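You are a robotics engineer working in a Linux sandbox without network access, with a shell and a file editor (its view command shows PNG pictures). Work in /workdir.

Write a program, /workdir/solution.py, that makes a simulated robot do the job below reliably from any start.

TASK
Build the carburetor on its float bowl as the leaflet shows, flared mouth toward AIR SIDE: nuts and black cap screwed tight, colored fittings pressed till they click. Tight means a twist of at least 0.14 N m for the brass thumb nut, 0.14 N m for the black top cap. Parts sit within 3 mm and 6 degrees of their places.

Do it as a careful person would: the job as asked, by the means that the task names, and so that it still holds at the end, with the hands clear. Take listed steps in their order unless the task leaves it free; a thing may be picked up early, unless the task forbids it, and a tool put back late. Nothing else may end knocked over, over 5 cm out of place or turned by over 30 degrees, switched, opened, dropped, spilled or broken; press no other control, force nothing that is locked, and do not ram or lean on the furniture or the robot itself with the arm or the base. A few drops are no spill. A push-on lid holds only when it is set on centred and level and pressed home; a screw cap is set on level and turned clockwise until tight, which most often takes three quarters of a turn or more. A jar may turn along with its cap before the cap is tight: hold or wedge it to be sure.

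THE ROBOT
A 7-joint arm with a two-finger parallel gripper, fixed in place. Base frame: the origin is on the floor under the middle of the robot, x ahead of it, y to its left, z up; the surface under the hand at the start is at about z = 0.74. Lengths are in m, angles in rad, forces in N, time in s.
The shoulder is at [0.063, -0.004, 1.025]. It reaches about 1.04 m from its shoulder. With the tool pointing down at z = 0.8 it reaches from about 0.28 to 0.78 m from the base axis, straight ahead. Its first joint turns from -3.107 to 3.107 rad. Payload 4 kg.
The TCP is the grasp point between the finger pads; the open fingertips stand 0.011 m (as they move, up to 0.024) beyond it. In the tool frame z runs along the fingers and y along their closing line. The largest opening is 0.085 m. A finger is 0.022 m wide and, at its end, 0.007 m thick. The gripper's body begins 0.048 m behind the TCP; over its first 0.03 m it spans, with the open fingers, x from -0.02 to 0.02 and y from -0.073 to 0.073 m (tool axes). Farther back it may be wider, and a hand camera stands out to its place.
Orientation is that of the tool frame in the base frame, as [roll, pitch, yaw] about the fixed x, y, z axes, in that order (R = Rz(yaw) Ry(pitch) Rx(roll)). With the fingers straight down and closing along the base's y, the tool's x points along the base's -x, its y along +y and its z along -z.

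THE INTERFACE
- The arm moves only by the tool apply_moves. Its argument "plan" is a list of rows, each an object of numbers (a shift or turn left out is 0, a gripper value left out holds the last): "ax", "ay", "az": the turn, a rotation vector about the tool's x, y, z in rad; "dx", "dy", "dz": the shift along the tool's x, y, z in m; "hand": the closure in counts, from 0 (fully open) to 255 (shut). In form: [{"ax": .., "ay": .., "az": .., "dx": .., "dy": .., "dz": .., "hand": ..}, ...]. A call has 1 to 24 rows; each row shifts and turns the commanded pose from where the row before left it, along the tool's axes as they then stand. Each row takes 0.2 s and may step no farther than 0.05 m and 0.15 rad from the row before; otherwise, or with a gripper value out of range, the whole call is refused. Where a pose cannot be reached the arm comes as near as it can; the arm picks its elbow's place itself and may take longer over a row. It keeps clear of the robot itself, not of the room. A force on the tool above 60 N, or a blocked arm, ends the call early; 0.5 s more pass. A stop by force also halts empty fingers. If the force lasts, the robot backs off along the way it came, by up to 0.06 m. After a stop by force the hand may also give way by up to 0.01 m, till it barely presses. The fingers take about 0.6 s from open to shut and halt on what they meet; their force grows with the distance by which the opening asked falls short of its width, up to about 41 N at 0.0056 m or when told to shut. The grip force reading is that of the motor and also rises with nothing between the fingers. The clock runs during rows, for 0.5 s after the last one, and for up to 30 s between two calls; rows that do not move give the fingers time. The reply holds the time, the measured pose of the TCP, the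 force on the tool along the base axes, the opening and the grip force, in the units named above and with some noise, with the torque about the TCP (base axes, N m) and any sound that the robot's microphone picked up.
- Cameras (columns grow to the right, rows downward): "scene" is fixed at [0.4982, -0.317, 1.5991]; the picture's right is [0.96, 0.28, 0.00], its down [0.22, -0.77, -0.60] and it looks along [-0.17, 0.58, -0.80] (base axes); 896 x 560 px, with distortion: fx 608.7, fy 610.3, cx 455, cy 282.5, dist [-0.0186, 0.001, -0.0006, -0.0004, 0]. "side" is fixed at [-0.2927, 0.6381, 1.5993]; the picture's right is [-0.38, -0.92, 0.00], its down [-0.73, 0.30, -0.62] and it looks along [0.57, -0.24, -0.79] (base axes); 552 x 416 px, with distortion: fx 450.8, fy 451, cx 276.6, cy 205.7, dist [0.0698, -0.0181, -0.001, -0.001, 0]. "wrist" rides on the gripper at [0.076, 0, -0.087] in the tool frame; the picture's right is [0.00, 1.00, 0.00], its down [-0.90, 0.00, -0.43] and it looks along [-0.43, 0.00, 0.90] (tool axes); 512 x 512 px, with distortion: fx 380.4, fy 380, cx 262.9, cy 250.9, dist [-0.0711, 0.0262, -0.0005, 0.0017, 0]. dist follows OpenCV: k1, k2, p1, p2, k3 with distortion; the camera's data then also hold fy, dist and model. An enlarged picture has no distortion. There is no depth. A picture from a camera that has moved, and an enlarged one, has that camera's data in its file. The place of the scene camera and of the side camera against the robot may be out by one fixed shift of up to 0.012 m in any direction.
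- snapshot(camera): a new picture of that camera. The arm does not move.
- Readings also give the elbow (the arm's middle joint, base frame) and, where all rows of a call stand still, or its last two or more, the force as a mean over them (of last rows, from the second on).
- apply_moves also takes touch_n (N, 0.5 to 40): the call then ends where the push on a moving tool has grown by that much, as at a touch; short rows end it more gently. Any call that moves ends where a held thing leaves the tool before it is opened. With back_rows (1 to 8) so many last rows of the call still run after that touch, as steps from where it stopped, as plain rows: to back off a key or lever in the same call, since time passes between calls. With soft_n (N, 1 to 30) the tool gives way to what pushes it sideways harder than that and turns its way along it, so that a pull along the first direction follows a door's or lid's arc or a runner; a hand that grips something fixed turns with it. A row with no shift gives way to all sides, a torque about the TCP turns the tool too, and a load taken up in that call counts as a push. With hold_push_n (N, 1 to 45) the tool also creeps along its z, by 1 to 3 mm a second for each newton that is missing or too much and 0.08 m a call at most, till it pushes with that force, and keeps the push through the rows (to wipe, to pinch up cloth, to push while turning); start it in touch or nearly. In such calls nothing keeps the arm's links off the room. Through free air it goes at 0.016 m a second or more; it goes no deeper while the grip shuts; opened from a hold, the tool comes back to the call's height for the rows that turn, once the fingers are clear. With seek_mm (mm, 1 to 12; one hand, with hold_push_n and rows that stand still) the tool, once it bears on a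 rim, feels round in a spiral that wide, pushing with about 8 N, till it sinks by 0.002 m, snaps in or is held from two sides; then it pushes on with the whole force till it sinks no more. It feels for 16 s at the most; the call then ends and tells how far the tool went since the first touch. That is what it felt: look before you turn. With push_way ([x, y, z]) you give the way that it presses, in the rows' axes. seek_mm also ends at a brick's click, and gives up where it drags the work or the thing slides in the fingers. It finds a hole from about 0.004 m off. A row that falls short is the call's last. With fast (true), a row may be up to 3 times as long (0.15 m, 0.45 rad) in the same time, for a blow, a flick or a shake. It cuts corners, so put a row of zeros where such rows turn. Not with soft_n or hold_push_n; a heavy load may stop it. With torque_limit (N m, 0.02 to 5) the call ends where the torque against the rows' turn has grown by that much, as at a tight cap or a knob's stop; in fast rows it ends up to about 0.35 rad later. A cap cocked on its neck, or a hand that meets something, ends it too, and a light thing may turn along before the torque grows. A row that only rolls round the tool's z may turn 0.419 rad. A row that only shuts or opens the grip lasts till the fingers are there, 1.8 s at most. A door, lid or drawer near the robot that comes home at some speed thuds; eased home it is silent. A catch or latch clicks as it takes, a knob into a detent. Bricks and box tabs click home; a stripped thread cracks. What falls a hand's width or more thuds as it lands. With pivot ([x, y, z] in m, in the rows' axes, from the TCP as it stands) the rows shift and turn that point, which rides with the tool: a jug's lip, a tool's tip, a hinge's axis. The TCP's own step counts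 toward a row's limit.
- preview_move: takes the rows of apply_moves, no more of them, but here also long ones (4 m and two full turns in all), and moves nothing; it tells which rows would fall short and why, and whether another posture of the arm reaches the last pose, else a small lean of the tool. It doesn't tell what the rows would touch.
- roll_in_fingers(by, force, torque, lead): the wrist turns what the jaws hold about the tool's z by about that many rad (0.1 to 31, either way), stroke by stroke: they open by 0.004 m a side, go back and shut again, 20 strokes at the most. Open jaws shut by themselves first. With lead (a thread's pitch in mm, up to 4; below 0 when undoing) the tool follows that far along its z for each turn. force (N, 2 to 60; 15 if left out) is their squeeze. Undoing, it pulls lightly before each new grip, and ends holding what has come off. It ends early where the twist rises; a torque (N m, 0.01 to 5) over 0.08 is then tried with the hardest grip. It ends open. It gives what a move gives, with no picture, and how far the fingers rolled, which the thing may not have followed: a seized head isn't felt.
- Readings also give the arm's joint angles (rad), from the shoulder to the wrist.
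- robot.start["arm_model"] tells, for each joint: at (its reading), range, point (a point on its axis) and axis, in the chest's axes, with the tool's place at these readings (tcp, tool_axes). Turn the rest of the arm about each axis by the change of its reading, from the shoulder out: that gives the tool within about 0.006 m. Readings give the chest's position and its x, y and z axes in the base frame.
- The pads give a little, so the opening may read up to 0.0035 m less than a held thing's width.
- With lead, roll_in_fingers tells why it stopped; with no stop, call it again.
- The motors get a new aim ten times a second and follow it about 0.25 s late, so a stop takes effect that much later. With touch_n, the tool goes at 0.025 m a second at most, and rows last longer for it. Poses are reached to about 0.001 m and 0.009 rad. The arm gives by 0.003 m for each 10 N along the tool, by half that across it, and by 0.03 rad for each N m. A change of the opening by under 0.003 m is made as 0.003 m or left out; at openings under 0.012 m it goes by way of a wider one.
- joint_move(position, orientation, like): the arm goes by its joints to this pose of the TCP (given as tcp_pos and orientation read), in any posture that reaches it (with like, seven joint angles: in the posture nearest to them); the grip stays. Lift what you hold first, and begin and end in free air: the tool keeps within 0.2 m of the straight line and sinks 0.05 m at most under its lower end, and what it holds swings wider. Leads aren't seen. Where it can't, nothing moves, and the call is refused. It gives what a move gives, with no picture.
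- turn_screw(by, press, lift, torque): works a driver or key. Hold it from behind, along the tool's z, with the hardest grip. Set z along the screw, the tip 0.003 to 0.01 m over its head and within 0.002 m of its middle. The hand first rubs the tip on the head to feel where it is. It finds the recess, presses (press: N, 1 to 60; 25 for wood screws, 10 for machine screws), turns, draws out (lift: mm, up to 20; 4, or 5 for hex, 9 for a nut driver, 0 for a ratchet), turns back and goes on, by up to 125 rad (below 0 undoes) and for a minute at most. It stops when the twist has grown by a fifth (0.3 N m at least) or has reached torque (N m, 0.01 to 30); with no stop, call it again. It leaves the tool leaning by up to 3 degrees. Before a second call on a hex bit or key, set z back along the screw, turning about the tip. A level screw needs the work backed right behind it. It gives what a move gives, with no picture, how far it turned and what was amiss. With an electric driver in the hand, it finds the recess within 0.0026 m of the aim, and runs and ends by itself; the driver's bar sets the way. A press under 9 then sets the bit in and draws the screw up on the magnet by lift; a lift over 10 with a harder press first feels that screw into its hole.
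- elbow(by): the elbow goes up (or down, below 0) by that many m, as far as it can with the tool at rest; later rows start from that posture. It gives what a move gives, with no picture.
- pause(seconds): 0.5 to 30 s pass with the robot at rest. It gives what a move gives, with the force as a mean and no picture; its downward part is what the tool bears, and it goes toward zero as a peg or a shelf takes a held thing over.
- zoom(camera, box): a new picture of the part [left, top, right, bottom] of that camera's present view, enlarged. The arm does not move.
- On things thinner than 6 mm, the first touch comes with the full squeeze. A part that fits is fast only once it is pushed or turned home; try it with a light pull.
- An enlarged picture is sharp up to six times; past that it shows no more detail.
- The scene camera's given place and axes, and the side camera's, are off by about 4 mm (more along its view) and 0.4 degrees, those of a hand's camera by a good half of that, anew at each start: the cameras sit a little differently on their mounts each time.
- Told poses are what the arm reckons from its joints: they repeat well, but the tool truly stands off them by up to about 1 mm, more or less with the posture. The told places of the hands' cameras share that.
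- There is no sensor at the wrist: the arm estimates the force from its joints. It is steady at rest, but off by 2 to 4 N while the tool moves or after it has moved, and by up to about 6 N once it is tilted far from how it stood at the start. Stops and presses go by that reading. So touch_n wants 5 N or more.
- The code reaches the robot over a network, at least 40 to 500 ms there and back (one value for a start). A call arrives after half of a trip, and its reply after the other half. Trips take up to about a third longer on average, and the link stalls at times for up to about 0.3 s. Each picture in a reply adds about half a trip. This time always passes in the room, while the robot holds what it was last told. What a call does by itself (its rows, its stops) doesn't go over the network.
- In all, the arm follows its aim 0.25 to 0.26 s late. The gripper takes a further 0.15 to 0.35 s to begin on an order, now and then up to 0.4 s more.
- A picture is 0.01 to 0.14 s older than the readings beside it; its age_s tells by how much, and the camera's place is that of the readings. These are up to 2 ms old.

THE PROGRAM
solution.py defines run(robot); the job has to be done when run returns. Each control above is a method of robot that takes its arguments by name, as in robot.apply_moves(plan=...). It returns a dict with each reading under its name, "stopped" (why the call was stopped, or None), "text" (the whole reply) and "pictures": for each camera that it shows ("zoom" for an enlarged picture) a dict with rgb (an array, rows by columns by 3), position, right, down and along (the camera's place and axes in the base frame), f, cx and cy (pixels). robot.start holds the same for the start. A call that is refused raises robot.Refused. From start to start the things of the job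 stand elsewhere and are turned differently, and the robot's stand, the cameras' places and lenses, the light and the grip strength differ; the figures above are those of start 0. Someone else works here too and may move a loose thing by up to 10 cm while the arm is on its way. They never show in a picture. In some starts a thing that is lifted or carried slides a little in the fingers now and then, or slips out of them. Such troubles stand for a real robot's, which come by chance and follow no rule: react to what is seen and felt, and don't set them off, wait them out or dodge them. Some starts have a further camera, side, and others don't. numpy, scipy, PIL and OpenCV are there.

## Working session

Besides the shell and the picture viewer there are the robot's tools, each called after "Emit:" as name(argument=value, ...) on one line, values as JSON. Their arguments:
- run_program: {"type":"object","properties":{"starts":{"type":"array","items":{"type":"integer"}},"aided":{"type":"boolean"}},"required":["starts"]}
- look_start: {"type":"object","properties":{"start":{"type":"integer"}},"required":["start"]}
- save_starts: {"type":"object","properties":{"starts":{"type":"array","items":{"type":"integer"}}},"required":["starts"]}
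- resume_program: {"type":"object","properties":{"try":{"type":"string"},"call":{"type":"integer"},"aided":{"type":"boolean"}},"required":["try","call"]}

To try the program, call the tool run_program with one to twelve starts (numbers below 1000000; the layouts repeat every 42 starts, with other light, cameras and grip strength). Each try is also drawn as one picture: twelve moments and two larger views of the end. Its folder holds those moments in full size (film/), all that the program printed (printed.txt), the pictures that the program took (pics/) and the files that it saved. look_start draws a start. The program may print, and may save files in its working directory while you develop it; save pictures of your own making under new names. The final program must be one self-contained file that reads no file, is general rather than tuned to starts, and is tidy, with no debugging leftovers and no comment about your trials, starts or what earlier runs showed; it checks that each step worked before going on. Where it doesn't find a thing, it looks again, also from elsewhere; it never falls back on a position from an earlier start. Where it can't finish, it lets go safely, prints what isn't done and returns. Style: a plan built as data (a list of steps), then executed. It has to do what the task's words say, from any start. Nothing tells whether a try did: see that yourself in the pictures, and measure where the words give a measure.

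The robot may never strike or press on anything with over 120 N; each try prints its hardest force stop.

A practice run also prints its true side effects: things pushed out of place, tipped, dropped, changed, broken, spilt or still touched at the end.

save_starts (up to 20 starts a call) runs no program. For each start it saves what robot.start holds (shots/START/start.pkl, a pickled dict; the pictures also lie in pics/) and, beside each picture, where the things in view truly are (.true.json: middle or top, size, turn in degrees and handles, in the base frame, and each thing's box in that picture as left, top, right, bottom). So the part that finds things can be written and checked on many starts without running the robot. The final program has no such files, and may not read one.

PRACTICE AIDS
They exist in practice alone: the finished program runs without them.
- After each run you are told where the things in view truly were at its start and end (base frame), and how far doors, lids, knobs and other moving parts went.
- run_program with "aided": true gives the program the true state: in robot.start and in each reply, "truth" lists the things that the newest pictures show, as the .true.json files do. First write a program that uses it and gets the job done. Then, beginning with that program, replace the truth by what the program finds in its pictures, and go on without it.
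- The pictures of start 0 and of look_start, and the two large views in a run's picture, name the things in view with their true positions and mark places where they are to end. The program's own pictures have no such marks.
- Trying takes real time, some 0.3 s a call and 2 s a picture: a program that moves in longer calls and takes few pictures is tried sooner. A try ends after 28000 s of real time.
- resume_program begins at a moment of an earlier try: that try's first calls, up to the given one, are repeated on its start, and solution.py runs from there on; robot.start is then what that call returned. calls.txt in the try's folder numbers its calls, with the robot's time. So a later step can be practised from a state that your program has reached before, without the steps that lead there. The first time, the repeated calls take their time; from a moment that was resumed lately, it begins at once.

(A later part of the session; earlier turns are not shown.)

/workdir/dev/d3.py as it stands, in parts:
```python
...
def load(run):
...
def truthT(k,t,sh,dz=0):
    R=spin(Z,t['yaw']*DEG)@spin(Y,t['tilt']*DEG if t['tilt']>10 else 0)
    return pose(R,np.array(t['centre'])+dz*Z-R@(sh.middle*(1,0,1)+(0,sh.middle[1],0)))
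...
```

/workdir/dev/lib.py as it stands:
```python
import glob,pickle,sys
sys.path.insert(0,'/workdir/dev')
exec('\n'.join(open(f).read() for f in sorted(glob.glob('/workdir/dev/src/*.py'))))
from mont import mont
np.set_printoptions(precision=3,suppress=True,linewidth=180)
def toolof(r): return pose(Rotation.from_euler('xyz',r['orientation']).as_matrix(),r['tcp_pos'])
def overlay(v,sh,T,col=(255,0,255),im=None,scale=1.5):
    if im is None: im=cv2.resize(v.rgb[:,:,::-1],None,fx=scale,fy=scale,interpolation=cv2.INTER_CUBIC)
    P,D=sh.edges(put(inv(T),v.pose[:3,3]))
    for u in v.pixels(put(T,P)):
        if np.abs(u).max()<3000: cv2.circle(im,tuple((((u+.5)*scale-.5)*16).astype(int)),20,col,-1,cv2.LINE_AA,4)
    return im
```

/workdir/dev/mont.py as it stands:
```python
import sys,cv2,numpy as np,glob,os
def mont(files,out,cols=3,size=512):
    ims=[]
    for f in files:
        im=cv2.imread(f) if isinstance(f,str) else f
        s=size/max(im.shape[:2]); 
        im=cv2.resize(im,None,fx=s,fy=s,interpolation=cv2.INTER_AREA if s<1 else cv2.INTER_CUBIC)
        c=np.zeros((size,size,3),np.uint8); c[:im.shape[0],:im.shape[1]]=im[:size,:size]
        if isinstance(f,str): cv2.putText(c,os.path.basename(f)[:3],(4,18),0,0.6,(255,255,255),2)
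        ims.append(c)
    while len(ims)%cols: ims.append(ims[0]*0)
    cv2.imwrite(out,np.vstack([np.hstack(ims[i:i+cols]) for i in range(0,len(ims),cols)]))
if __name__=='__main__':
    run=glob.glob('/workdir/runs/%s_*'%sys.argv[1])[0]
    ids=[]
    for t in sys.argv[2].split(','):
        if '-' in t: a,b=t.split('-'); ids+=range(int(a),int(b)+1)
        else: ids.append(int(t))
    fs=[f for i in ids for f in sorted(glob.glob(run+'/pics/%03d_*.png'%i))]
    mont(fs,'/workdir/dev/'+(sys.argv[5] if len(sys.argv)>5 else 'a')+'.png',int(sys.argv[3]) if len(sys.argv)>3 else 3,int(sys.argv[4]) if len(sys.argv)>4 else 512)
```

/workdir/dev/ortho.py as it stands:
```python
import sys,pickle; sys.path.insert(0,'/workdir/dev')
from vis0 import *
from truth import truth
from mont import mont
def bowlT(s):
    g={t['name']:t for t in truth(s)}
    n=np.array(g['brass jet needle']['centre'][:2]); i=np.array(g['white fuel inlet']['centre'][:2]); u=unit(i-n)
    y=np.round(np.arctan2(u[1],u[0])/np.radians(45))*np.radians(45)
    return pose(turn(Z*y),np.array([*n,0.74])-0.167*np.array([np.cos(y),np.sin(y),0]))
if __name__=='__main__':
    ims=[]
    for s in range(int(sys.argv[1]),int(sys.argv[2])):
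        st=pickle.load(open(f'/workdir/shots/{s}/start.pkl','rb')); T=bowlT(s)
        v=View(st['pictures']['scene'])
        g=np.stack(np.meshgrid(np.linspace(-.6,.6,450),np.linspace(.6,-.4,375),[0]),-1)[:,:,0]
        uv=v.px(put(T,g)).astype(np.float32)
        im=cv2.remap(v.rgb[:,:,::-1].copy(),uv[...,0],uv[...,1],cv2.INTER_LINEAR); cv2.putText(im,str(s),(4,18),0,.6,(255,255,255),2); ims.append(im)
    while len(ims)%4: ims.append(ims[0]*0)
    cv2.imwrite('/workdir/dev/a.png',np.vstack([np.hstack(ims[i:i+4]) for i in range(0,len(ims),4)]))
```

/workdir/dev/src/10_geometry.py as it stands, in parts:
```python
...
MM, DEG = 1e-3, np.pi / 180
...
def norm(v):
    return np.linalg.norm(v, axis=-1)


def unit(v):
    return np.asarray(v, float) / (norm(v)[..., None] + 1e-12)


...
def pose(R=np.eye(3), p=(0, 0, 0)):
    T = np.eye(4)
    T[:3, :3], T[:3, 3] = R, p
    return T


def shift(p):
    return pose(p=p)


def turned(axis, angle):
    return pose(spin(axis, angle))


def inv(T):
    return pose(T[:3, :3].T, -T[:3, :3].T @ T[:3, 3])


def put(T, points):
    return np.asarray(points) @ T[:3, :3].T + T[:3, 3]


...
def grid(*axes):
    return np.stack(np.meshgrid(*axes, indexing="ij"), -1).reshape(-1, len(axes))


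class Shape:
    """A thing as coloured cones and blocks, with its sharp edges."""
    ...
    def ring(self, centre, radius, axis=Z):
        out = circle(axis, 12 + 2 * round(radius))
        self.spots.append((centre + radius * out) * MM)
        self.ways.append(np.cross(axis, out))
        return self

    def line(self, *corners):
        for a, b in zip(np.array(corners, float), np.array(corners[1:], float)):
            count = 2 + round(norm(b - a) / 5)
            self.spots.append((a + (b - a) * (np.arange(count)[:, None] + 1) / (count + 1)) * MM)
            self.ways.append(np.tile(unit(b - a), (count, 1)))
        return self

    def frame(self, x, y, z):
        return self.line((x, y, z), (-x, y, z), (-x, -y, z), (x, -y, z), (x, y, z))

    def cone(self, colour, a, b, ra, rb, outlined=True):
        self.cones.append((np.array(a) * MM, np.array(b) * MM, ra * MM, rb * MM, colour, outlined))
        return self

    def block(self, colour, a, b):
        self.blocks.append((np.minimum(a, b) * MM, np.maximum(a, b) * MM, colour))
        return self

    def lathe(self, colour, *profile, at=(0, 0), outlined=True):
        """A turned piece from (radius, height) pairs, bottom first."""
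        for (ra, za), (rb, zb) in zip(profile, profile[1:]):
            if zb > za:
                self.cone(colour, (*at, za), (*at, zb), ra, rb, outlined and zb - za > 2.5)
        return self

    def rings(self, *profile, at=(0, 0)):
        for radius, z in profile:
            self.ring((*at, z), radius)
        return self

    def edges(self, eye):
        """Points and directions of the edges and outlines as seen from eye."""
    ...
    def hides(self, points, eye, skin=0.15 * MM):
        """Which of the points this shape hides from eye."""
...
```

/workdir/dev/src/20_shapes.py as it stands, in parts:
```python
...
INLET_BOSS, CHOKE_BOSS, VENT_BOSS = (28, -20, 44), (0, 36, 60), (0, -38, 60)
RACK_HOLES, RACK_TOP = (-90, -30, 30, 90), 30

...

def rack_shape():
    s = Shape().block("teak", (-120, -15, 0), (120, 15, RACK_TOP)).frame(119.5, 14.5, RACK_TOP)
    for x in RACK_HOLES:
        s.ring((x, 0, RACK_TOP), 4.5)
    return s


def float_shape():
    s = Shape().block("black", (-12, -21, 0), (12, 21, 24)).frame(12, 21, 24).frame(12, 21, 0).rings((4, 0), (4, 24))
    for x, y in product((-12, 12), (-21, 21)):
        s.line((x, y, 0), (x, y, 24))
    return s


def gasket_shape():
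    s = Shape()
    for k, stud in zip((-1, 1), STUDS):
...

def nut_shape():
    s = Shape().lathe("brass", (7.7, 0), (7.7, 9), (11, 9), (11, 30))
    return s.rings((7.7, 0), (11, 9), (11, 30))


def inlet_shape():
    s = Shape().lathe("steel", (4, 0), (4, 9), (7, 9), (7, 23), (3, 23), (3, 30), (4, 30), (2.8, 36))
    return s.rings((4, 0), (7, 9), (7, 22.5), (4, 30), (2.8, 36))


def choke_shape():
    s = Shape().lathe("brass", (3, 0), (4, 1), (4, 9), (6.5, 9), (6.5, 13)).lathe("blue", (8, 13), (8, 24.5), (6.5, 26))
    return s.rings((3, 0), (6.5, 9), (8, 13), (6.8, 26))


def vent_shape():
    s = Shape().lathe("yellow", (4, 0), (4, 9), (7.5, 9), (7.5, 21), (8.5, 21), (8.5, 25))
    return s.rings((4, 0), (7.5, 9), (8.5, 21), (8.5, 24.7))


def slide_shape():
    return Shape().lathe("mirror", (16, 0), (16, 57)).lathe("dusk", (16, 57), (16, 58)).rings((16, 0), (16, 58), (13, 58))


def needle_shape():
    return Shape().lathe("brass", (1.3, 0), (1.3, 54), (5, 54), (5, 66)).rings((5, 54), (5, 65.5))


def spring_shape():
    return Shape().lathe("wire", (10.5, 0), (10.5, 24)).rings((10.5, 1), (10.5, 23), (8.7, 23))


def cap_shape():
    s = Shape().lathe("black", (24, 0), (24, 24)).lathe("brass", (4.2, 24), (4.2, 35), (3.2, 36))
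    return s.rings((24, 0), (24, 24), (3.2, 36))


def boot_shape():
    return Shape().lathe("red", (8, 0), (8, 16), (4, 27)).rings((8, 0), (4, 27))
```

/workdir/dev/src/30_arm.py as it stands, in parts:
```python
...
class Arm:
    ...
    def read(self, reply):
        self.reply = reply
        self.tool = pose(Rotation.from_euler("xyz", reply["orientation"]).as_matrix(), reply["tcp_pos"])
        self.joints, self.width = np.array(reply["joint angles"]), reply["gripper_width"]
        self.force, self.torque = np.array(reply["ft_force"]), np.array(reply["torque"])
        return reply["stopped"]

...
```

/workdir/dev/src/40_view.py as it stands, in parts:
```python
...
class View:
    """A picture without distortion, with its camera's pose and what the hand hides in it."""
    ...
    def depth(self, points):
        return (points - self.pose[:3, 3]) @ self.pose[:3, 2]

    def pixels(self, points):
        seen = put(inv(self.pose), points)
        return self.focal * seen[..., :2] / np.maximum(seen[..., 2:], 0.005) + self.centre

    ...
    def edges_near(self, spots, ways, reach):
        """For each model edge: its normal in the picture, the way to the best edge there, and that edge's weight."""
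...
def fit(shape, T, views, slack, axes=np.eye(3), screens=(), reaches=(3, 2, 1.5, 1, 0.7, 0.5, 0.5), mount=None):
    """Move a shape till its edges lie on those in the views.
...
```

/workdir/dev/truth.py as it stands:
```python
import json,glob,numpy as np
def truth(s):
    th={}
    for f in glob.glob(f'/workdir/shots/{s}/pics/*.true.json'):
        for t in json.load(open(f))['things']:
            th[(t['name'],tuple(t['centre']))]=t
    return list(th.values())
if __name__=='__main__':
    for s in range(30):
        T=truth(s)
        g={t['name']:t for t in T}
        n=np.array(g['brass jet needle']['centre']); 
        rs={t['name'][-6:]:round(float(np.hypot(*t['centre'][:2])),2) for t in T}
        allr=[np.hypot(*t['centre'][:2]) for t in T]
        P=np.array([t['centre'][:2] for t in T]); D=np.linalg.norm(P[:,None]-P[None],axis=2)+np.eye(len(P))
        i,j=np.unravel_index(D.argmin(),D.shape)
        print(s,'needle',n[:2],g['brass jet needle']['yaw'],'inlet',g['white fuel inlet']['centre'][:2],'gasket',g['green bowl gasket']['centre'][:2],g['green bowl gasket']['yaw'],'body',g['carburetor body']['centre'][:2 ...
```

View /workdir/dev/a.png

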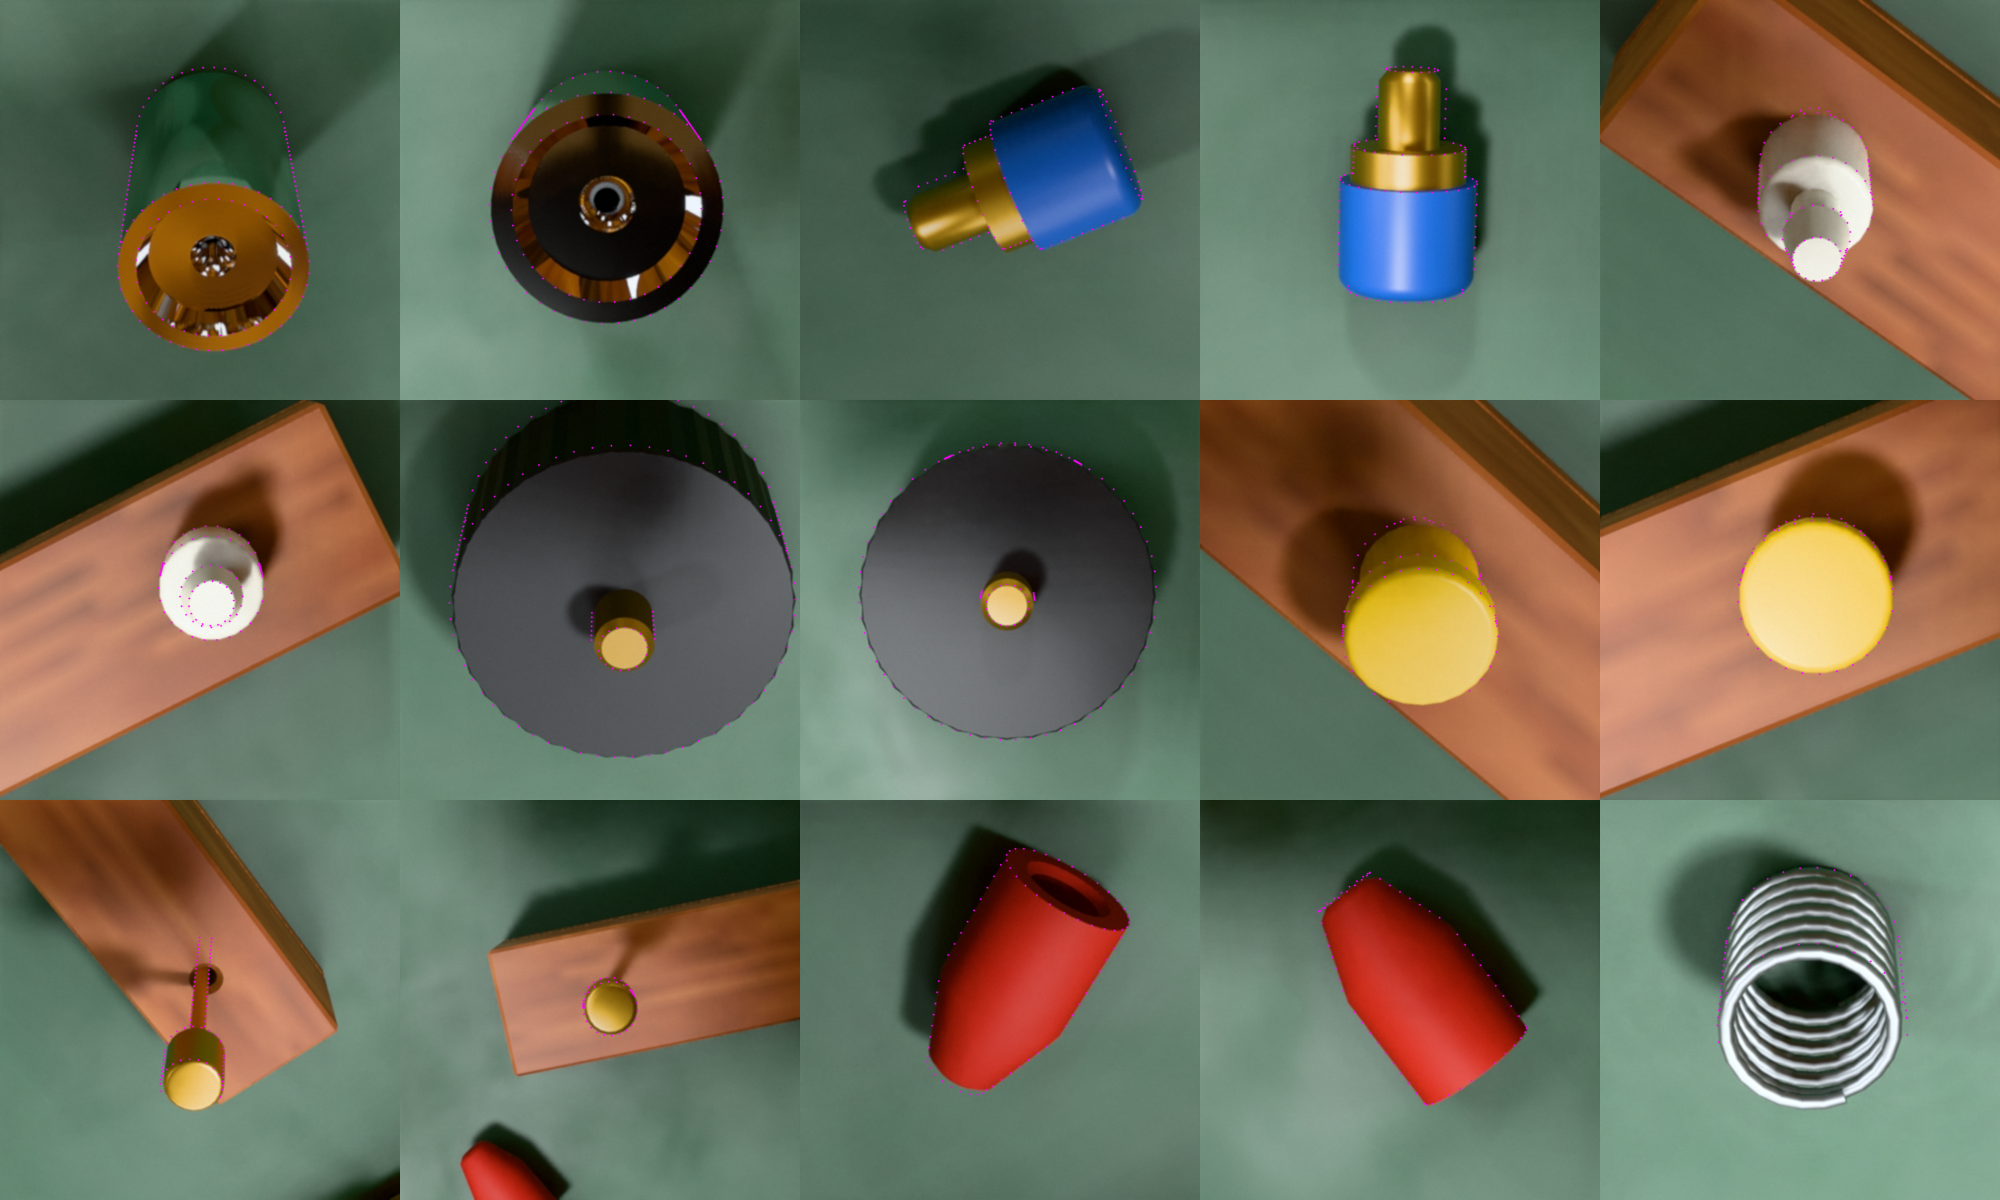

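View /workdir/dev/b.png

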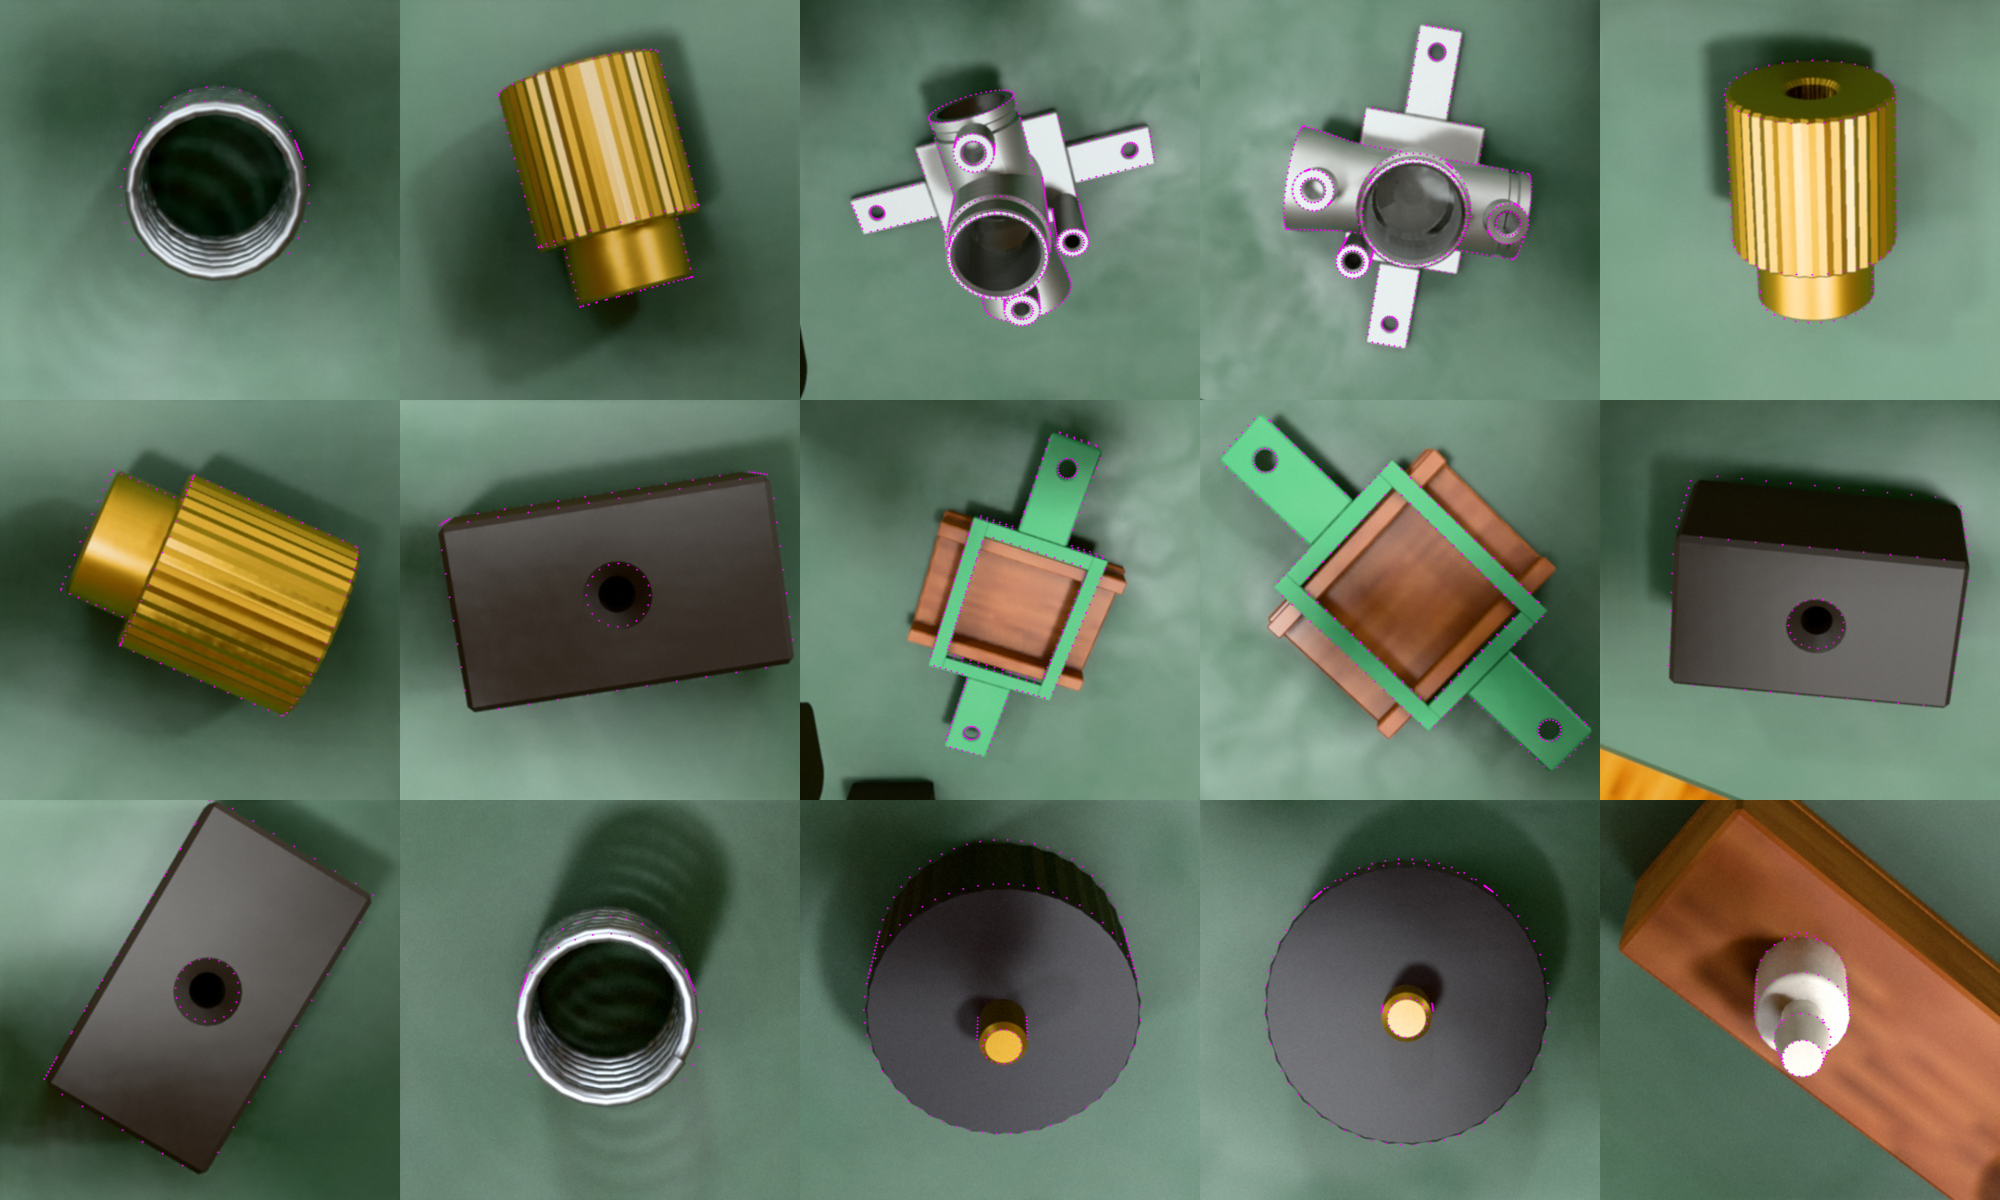

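```bash
cd /workdir/dev; cat > d4.py <<'E'
from d3 import *
sets={}
for run in sys.argv[2:]:
    D=load(run)
    for k,t,V in D['sets']:
        if len(V)<2 or k not in sys.argv[1].split(','): continue
        sh=globals()[k+'_shape'](); T0=truthT(k,t,sh,D['bowl'][2,3]-.74); best=None
        for a in (range(0,360,30) if t['tilt']>10 else (0,)):
            c=put(T0,sh.middle); T=shift(c)@turned(Z,a*DEG)@shift(-c)@T0
            T,m=fit(sh,T,V,(2,2,.3,*([.1,.1] if t['tilt']==0 else [1,1]),15),reaches=(3,3,2,2,1.5,1,.7,.5,.5))
            if best is None or m>best[1]: best=T,m,a
        sets.setdefault(k,[]).append((sh,best[0],V))
def solve(sh,items,make,n):
    x=np.zeros(n)
    for reach in (1,.8,.6,.5,.5):
        A=np.eye(n)*.3;b=-x*.3;W=[]
        for _,T,V in items:
            for v in V:
                eye=put(inv(T),v.pose[:3,3]); r=make(x*0,eye)
                if r is None: continue
                P0,Dd=r; ok=~sh.hides(P0,eye)
                if ok.sum()<2: continue
                P=make(x,eye)[0][ok]; Wd=put(T,P); nrm,way,w=v.edges_near(Wd,Dd[ok]@T[:3,:3].T,reach*MM); px=v.depth(Wd)/v.focal/MM
                J=np.array([((v.pixels(put(T,make(x+np.eye(n)[i]*.01,eye)[0][ok]))-v.pixels(Wd))*nrm).sum(1)/.01*px for i in range(n)]).T
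                r=way*px; W+=list(w*(abs(r)<.2)); w=w/(1+(r/.25)**2); A+=J.T@(J*w[:,None]); b+=J.T@(w*r)
        x+=np.linalg.solve(A,b)
    return x,np.mean(W) if W else 0,len(W)
for k,items in sets.items():
    sh=items[0][0]; print(k,len(items))
    for P,Dd in zip(sh.spots,sh.ways):
        if len(P)>=12 and np.ptp(Dd,axis=0).max()>.5:
            c=P.mean(0); o=unit(P-c); ax=unit(np.cross(o[0],o[2]))
            x,w,n=solve(sh,items,lambda x,eye:(P+(x[0]*o+x[1]*abs(ax))*MM,Dd),2); print('  ring',c/MM,'r %.2f'%(norm(P[0]-c)/MM),'-> r %.2f dz %.2f'%(norm(P[0]-c)/MM+x[0],x[1]),'%.2f'%w,n)
        elif k in('float','gasket','body'):
            x,w,n=solve(sh,items,lambda x,eye:(P+x*MM,Dd),3); print('  line',P.mean(0)/MM,'->',x,'%.2f'%w,n)
    for a,b,ra,rb,col,out in sh.cones:
        if not out: continue
        def make(x,eye):
            s=Shape().cone(col,a/MM,b/MM,ra/MM+x[0],rb/MM+x[1]); s.hides=lambda p,e:np.zeros(len(p),bool)
            try: return s.edges(eye)
            except ValueError: return None
        try: x,w,n=solve(sh,items,make,2); print('  cone',a/MM,b[2]/MM,ra/MM,rb/MM,'->',x+[ra/MM,rb/MM],'%.2f'%w,n)
        except TypeError: pass
E
python3 d4.py nut,inlet,choke,vent,slide,needle,spring,cap,boot,float 011_start29 011_start2
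python3 - <<'E'
from d3 import *
D=load('011_start29'); ims=[]
B=D['bowl']; R=B@shift((.257,0,0))
V=[v for k,t,Vs in D['sets'] if k in('inlet','vent','needle') for v in Vs]+D['survey'][:3]
sh=rack_shape(); ims=[overlay(v,sh,R) for v in V]
# orthophotos
def ortho(v,T,z,hx,hy,s=4):
    g=np.stack(np.meshgrid(np.arange(-hx,hx,1/s),np.arange(hy,-hy,-1/s),[z]),-1)[:,:,0]*MM
    uv=v.pixels(put(T,g)).astype(np.float32); im=cv2.remap(v.rgb[:,:,::-1].copy(),uv,None,cv2.INTER_CUBIC)
    for x in range(-hx,hx,10): im[:6 if x%50 else 16,(x+hx)*s]=255
    for y in range(-hy,hy,10): im[(y+hy)*s,:6 if y%50 else 16]=255
    return im
a=np.vstack([ortho(v,R,30,140,30) for v in (V[1],V[4],V[7],V[10])])
k,t,Vs=[s for s in D['sets'] if s[0]=='gasket'][0]; sh=gasket_shape(); T,m=fit(sh,truthT(k,t,sh),Vs,(2,2,2,1,1,3)); print(T[2,3]-B[2,3])
b=np.vstack([ortho(v,T,0,80,60) for v in Vs[:2]])
cv2.imwrite('a.png',np.hstack([a,b]))
E
```

```text
slide 1
  ring [ 0. -0.  0.] r 16.00 -> r 15.85 dz -0.13 0.47 59
  ring [ 0. -0. 58.] r 16.00 -> r 15.88 dz 0.25 1.00 132
  ring [-0. -0. 58.] r 13.00 -> r 12.88 dz 0.35 0.78 114
  cone [0. 0. 0.] 57.0 16.0 16.0 -> [15.94  15.797] 0.56 156
choke 2
  ring [-0.  0.  0.] r 3.00 -> r 2.61 dz 0.10 0.89 82
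  ring [-0. -0.  9.] r 6.50 -> r 6.75 dz 0.04 0.91 96
  ring [ 0. -0. 13.] r 8.00 -> r 7.96 dz 0.01 0.96 104
  ring [ 0.  0. 26.] r 6.80 -> r 6.73 dz -0.08 0.86 121
  cone [0. 0. 1.] 9.0 4.0 4.0 -> [3.558 3.593] 0.81 68
  cone [0. 0. 9.] 13.0 6.5 6.5 -> [6.767 6.732] 0.78 54
  cone [ 0.  0. 13.] 24.5 8.0 8.0 -> [7.987 7.977] 0.94 96
inlet 2
  ring [-0. -0.  0.] r 4.00 -> r 3.63 dz 0.41 0.50 24
  ring [-0. -0.  9.] r 7.00 -> r 6.94 dz 0.20 0.99 81
  ring [-0.  -0.  22.5] r 7.00 -> r 6.92 dz 0.08 0.87 124
  ring [-0. -0. 30.] r 4.00 -> r 3.97 dz 0.15 0.88 100
  ring [-0.  0. 36.] r 2.80 -> r 2.81 dz 0.17 0.94 108
  cone [0. 0. 0.] 9.0 4.0 4.0 -> [4. 4.] 0.00 0
  cone [0. 0. 9.] 23.0 7.0 7.0 -> [6.992 6.976] 1.00 108
  cone [ 0.  0. 23.] 30.0 3.0 3.0 -> [3.001 3.049] 0.69 12
  cone [ 0.  0. 30.] 36.0 4.0 2.8 -> [4.097 2.787] 0.95 40
cap 2
  ring [ 0. -0.  0.] r 24.00 -> r 23.69 dz 1.11 0.78 136
  ring [ 0. -0. 24.] r 24.00 -> r 23.60 dz 0.96 0.76 360
  ring [-0.  0. 36.] r 3.20 -> r 3.02 dz 0.10 0.96 108
  cone [0. 0. 0.] 24.0 24.0 24.0 -> [23.822 23.838] 0.91 156
  cone [ 0.  0. 24.] 35.0 4.2 4.2 -> [3.89  3.983] 0.87 84
vent 2
  ring [-0. -0.  0.] r 4.00 -> r 3.31 dz 0.38 0.81 18
  ring [-0. -0.  9.] r 7.50 -> r 7.05 dz 0.72 0.78 75
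  ring [-0. -0. 21.] r 8.50 -> r 8.41 dz 0.34 0.77 88
  ring [-0.  -0.  24.7] r 8.50 -> r 8.42 dz 0.19 0.82 153
  cone [0. 0. 0.] 9.0 4.0 4.0 -> [4. 4.] 0.00 0
  cone [0. 0. 9.] 21.0 7.5 7.5 -> [6.983 7.452] 0.59 22
  cone [ 0.  0. 21.] 25.0 8.5 8.5 -> [8.511 8.425] 0.70 60
needle 2
  ring [ 0. -0. 54.] r 5.00 -> r 4.94 dz 1.01 0.76 71
  ring [ 0.  -0.  65.5] r 5.00 -> r 4.82 dz 0.42 0.68 103
  cone [0. 0. 0.] 54.0 1.3 1.3 -> [1.363 1.376] 0.58 172
  cone [ 0.  0. 54.] 66.0 5.0 5.0 -> [4.976 4.97 ] 0.82 96
boot 1
  ring [ 0. -0.  0.] r 8.00 -> r 7.96 dz 0.02 0.90 59
  ring [-0. -0. 27.] r 4.00 -> r 3.38 dz -0.10 0.51 51
  cone [0. 0. 0.] 16.0 8.0 8.0 -> [7.978 7.961] 1.00 54
  cone [ 0.  0. 16.] 27.0 8.0 4.0 -> [7.949 4.092] 1.00 42
spring 1
  ring [-0. -0.  1.] r 10.50 -> r 10.10 dz -0.11 0.69 47
  ring [-0. -0. 23.] r 10.50 -> r 10.17 dz -0.62 0.70 60
  ring [-0. -0. 23.] r 8.70 -> r 8.70 dz 0.00 0.00 0
  cone [0. 0. 0.] 24.0 10.5 10.5 -> [10.065  9.983] 0.62 78
nut 3
  ring [-0. -0.  0.] r 7.70 -> r 7.81 dz 0.36 0.75 162
  ring [-0. -0.  9.] r 11.00 -> r 11.02 dz -0.36 0.78 175
  ring [-0. -0. 30.] r 11.00 -> r 10.88 dz -0.03 0.84 194
  cone [0. 0. 0.] 9.0 7.7 7.7 -> [7.912 7.929] 0.89 100
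  cone [0. 0. 9.] 30.0 11.0 11.0 -> [10.992 10.967] 1.00 176
float 3
  line [ 0. 21. 24.] -> [ 0.    -0.103 -0.138] 0.84 63
  line [-12.  -0.  24.] -> [ 0.003 -0.    -0.033] 0.66 90
  line [ -0. -21.  24.] -> [-0.     0.077 -0.114] 0.85 63
  line [12.  0. 24.] -> [-0.068 -0.    -0.155] 1.00 90
  line [ 0. 21.  0.] -> [ 0.    -0.271  0.479] 0.67 21
  line [-12.  -0.   0.] -> [ 0.136 -0.     0.363] 0.84 60
  line [ -0. -21.   0.] -> [-0.     0.54   0.218] 0.67 21
  line [12.  0.  0.] -> [-0.119 -0.     0.239] 0.60 30
  ring [-0. -0.  0.] r 4.00 -> r 4.00 dz 0.00 0.00 0
  ring [-0. -0. 24.] r 4.00 -> r 4.31 dz 0.79 0.84 180
  line [-12. -21.  12.] -> [ 0.139  0.995 -0.   ] 0.70 42
  line [-12.  21.  12.] -> [ 0.194 -0.366  0.   ] 0.63 49
  line [ 12. -21.  12.] -> [-0.398  0.268  0.   ] 0.99 42
  line [12. 21. 12.] -> [-0.626 -0.129 -0.   ] 0.97 35
0.014029146446988161
```

View /workdir/dev/a.png

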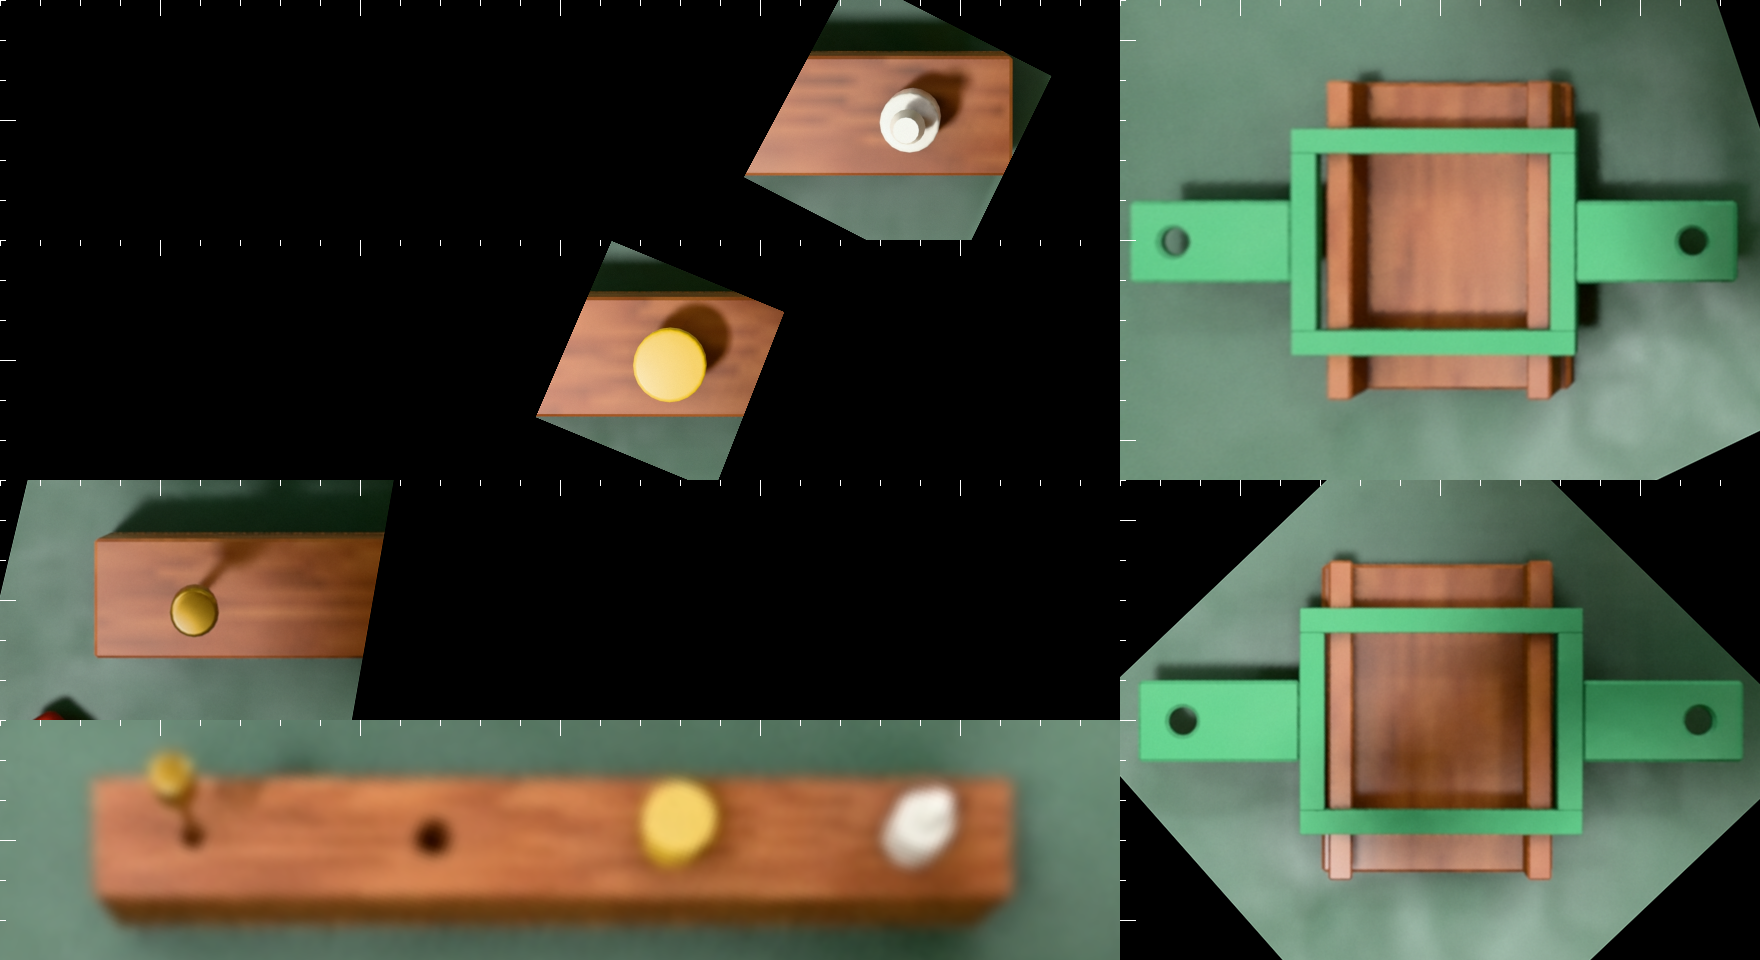

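```bash
cd /workdir/dev; python3 - <<'E'
import re
p='src/20_shapes.py'; s=open(p).read()
a=s.index('def rack_shape'); b=s.index('def float_shape')
s=s[:a]+'''def rack_shape():
    s = Shape().block("teak", (-115, -15, 0), (115, 15, RACK_TOP)).frame(114.6, 14.6, RACK_TOP)
    for x in RACK_HOLES:
        s.ring((x, 0, RACK_TOP), 4.2)
    return s


def cradle_shape():
    s = Shape().block("teak", (-30, -40, 0), (30, 40, 4))
    for k in (-1, 1):
        s.block("teak", (k * 22, -40, 0), (k * 28, 40, CRADLE_TOP))
        s.line(*[(k * x, y, CRADLE_TOP) for x, y in ((22, 40), (28, 40), (28, -40), (22, -40), (22, 40))])
    return s


'''+s[b:]
s=s.replace('RACK_HOLES, RACK_TOP = (-90, -30, 30, 90), 30','RACK_HOLES, RACK_TOP, CRADLE_TOP = (-90, -30, 30, 90), 30, 14')
a=s.index('def nut_shape')
s=s[:a]+'''def nut_shape():
    s = Shape().lathe("brass", (7.9, 0), (7.9, 9), (11, 9), (11, 30))
    return s.rings((7.8, 0.2), (11, 8.9), (10.9, 30))


def inlet_shape():
    s = Shape().lathe("steel", (2.6, 0), (3.6, 1), (3.6, 9), (7, 9), (7, 23), (3, 23), (3, 30), (4, 30), (2.8, 36))
    return s.rings((2.6, 0), (7, 9), (7, 22.5), (4, 30), (2.8, 36))


def choke_shape():
    s = Shape().lathe("brass", (2.6, 0), (3.6, 1), (3.6, 9), (6.8, 9), (6.8, 13)).lathe("blue", (8, 13), (8, 24.5), (6.7, 26))
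    return s.rings((2.6, 0), (6.8, 9), (8, 13), (6.7, 26))


def vent_shape():
    s = Shape().lathe("brass", (2.6, 0), (3.6, 1), (3.6, 9), (7, 9), (7, 21), (8.5, 21), (8.5, 25))
    return s.rings((2.6, 0), (7, 9), (8.5, 21), (8.4, 24.8))


def slide_shape():
    s = Shape().lathe("mirror", (15.9, 0), (15.9, 57)).lathe("dusk", (15.9, 57), (15.9, 58))
    return s.rings((15.9, 0), (15.9, 58), (12.9, 58))


def needle_shape():
    return Shape().lathe("brass", (1.35, 0), (1.35, 54.5), (5, 54.5), (5, 66)).rings((4.9, 54.7), (4.8, 65.7))


def spring_shape():
    return Shape().lathe("wire", (10.1, 0), (10.1, 23)).rings((10.1, 1), (10.1, 22.7), (8.5, 23))


def cap_shape():
    s = Shape().lathe("black", (23.8, 0), (23.8, 25)).lathe("brass", (4, 25), (4, 35), (3, 36))
    return s.rings((23.7, 0.7), (23.6, 25), (3, 36))


def boot_shape():
    return Shape().lathe("red", (8, 0), (8, 16), (4.1, 26.5), (3.4, 27)).rings((8, 0), (3.4, 27))
'''
open(p,'w').write(s)
E
python3 - <<'E'
from lib import *
from truth import truth
from ortho import bowlT
for s in range(0,30):
    st=pickle.load(open(f'/workdir/shots/{s}/start.pkl','rb')); B=bowlT(s); out=[]
    for c in ('scene','side','wrist'):
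        v=View(st['pictures'][c]); l=np.log(v.smooth+8); f=np.dstack([l[...,0]-l[...,1],l[...,2]-l[...,1],l[...,1]])
        g=v.pixels(put(B,grid(np.arange(-.45,.45,.01),np.arange(-.28,.08,.01),[0]))); g=g[((g>3)&(g<v.size-3)).all(1)].astype(int); t=np.median(f[g[:,1],g[:,0]],0)
        g=v.pixels(put(B,grid(np.arange(.06,.4,.01),np.arange(.125,.15,.005),[0]))); g=g[((g>3)&(g<v.size-3)).all(1)].astype(int); w=np.median(f[g[:,1],g[:,0]],0) if len(g) else np.zeros(3)
        out+=[t,w]
    print(s,*[np.round(o,2) for o in out])
E
```

```text
0 [-0.19 -0.14  4.79] [ 0.05 -0.04  5.13] [-0.24 -0.15  4.75] [ 0.02 -0.03  5.07] [-0.21 -0.16  4.67] [ 0.06 -0.03  5.14]
1 [-0.24 -0.16  4.78] [ 0.02 -0.06  5.31] [-0.29 -0.19  4.9 ] [ 0.01 -0.05  5.15] [-0.22 -0.22  4.75] [ 0.04 -0.08  5.41]
2 [-0.19 -0.21  4.98] [ 0.04 -0.09  5.47] [-0.16 -0.21  4.9 ] [ 0.08 -0.06  5.47] [-0.24 -0.14  4.95] [ 0.02 -0.04  5.36]
3 [-0.14 -0.17  4.96] [ 0.08 -0.09  5.34] [-0.23 -0.21  4.89] [ 0.06 -0.07  5.38] [-0.18 -0.21  4.97] [ 0.34 -0.45  3.41]
4 [-0.19 -0.18  4.83] [ 0.06 -0.05  5.26] [-0.2  -0.22  5.02] [ 0.05 -0.08  5.41] [-0.2  -0.27  4.89] [ 0.05 -0.1   5.36]
5 [-0.21 -0.24  4.88] [ 0.05 -0.12  5.4 ] [-0.18 -0.21  4.85] [ 0.05 -0.1   5.42] [-0.21 -0.21  4.84] [ 0.03 -0.09  5.38]
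6 [-0.24 -0.23  4.77] [ 0.05 -0.07  5.32] [-0.18 -0.28  4.79] [ 0.11 -0.12  5.41] [-0.22 -0.26  4.65] [ 0.06 -0.07  5.35]
7 [-0.16 -0.16  4.97] [ 0.05 -0.07  5.37] [-0.16 -0.24  4.9 ] [ 0.02 -0.18  4.94] [-0.16 -0.28  4.81] [ 0.09 -0.14  5.33]
8 [-0.27 -0.17  4.79] [ 0.   -0.05  5.25] [-0.24 -0.15  4.87] [-0.   -0.05  5.32] [-0.26 -0.18  4.66] [ 0.01 -0.06  5.07]
9 [-0.2  -0.22  4.97] [-0.18 -0.24  4.88] [-0.16 -0.21  5.09] [-0.   -0.07  5.56] [-0.18 -0.24  4.75] [ 0.08 -0.12  4.7 ]
10 [-0.19 -0.27  4.94] [ 0.05 -0.12  5.5 ] [-0.2  -0.29  4.89] [ 0.02 -0.33  4.72] [-0.18 -0.28  4.8 ] [ 0.05 -0.11  5.46]
11 [-0.24 -0.17  4.89] [ 0.03 -0.04  5.35] [-0.11 -0.12  5.02] [ 0.09 -0.06  5.37] [-0.22 -0.17  4.95] [ 0.05 -0.08  4.78]
12 [-0.29 -0.14  4.84] [-0.   -0.02  5.53] [-0.28 -0.15  4.87] [ 0.02 -0.03  5.46] [-0.32 -0.16  4.7 ] [-0.01 -0.03  5.09]
13 [-0.12 -0.29  4.94] [ 0.1  -0.16  5.45] [-0.18 -0.3   4.92] [ 0.05 -0.12  5.49] [-0.16 -0.29  4.79] [0. 0. 0.]
14 [-0.11 -0.23  4.96] [ 0.11 -0.11  5.36] [-0.17 -0.27  4.97] [ 0.05 -0.11  5.43] [-0.16 -0.3   4.67] [ 0.09 -0.12  5.31]
15 [-0.21 -0.24  4.87] [ 0.03 -0.11  5.23] [-0.18 -0.16  4.99] [ 0.04 -0.07  5.39] [-0.15 -0.22  4.95] [ 0.12 -0.17  4.73]
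16 [-0.18 -0.22  4.97] [ 0.05 -0.09  5.47] [-0.17 -0.22  4.88] [ 0.07 -0.1   5.38] [-0.14 -0.24  4.85] [ 0.08 -0.09  5.47]
17 [-0.14 -0.19  4.89] [-0.1  -0.22  4.49] [-0.12 -0.26  4.9 ] [ 0.16 -0.13  5.25] [-0.18 -0.19  4.8 ] [ 0.08 -0.07  5.18]
18 [-0.19 -0.2   5.05] [ 0.06 -0.06  5.49] [-0.17 -0.21  5.1 ] [ 0.   -0.08  5.52] [-0.17 -0.21  4.99] [ 0.06 -0.07  5.5 ]
19 [-0.2  -0.21  4.68] [ 0.05 -0.08  5.03] [-0.21 -0.19  4.8 ] [-0.21 -0.2   4.56] [-0.26 -0.2   4.63] [ 0.02 -0.06  4.93]
20 [-0.13 -0.21  4.83] [ 0.11 -0.09  5.37] [-0.2  -0.18  4.34] [ 0.05 -0.06  4.89] [-0.16 -0.24  4.71] [ 0.08 -0.09  5.37]
21 [-0.23 -0.29  4.75] [-0.05 -0.3   4.58] [-0.24 -0.2   4.81] [-0.09 -0.21  4.57] [-0.2  -0.3   4.62] [ 0.04 -0.12  5.17]
22 [-0.21 -0.19  4.88] [ 0.02 -0.09  5.32] [-0.22 -0.23  4.75] [ 0.02 -0.27  4.44] [-0.18 -0.27  4.69] [ 0.08 -0.1   5.34]
23 [-0.16 -0.18  4.93] [ 0.06 -0.07  5.4 ] [-0.22 -0.21  4.84] [ 0.03 -0.05  5.4 ] [-0.12 -0.24  4.85] [ 0.09 -0.09  5.44]
24 [-0.21 -0.22  4.99] [ 0.06 -0.09  5.48] [-0.11 -0.19  4.87] [ 0.09 -0.1   5.34] [-0.16 -0.2   5.02] [ 0.01 -0.09  5.45]
25 [-0.28 -0.19  4.84] [ 0.02 -0.05  5.4 ] [-0.28 -0.15  4.89] [ 0.01 -0.02  5.46] [-0.3  -0.18  4.61] [ 0.   -0.04  4.7 ]
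26 [-0.16 -0.22  4.96] [ 0.08 -0.11  5.39] [-0.22 -0.21  4.98] [ 0.05 -0.07  5.44] [-0.17 -0.2   5.09] [ 0.41 -0.53  3.26]
27 [-0.13 -0.26  5.07] [ 0.08 -0.11  5.49] [-0.14 -0.23  5.09] [ 0.   -0.08  5.57] [-0.13 -0.24  5.03] [ 0.07 -0.09  5.48]
28 [-0.2  -0.21  4.94] [ 0.04 -0.08  5.38] [-0.18 -0.25  4.92] [ 0.08 -0.11  5.4 ] [-0.18 -0.23  4.99] [ 0.11 -0.18  4.26]
29 [-0.23 -0.16  4.87] [ 0.02 -0.04  5.32] [-0.22 -0.17  5.09] [-0.13 -0.16  5.02] [-0.25 -0.16  5.02] [ 0.46 -0.74  2.93]
```

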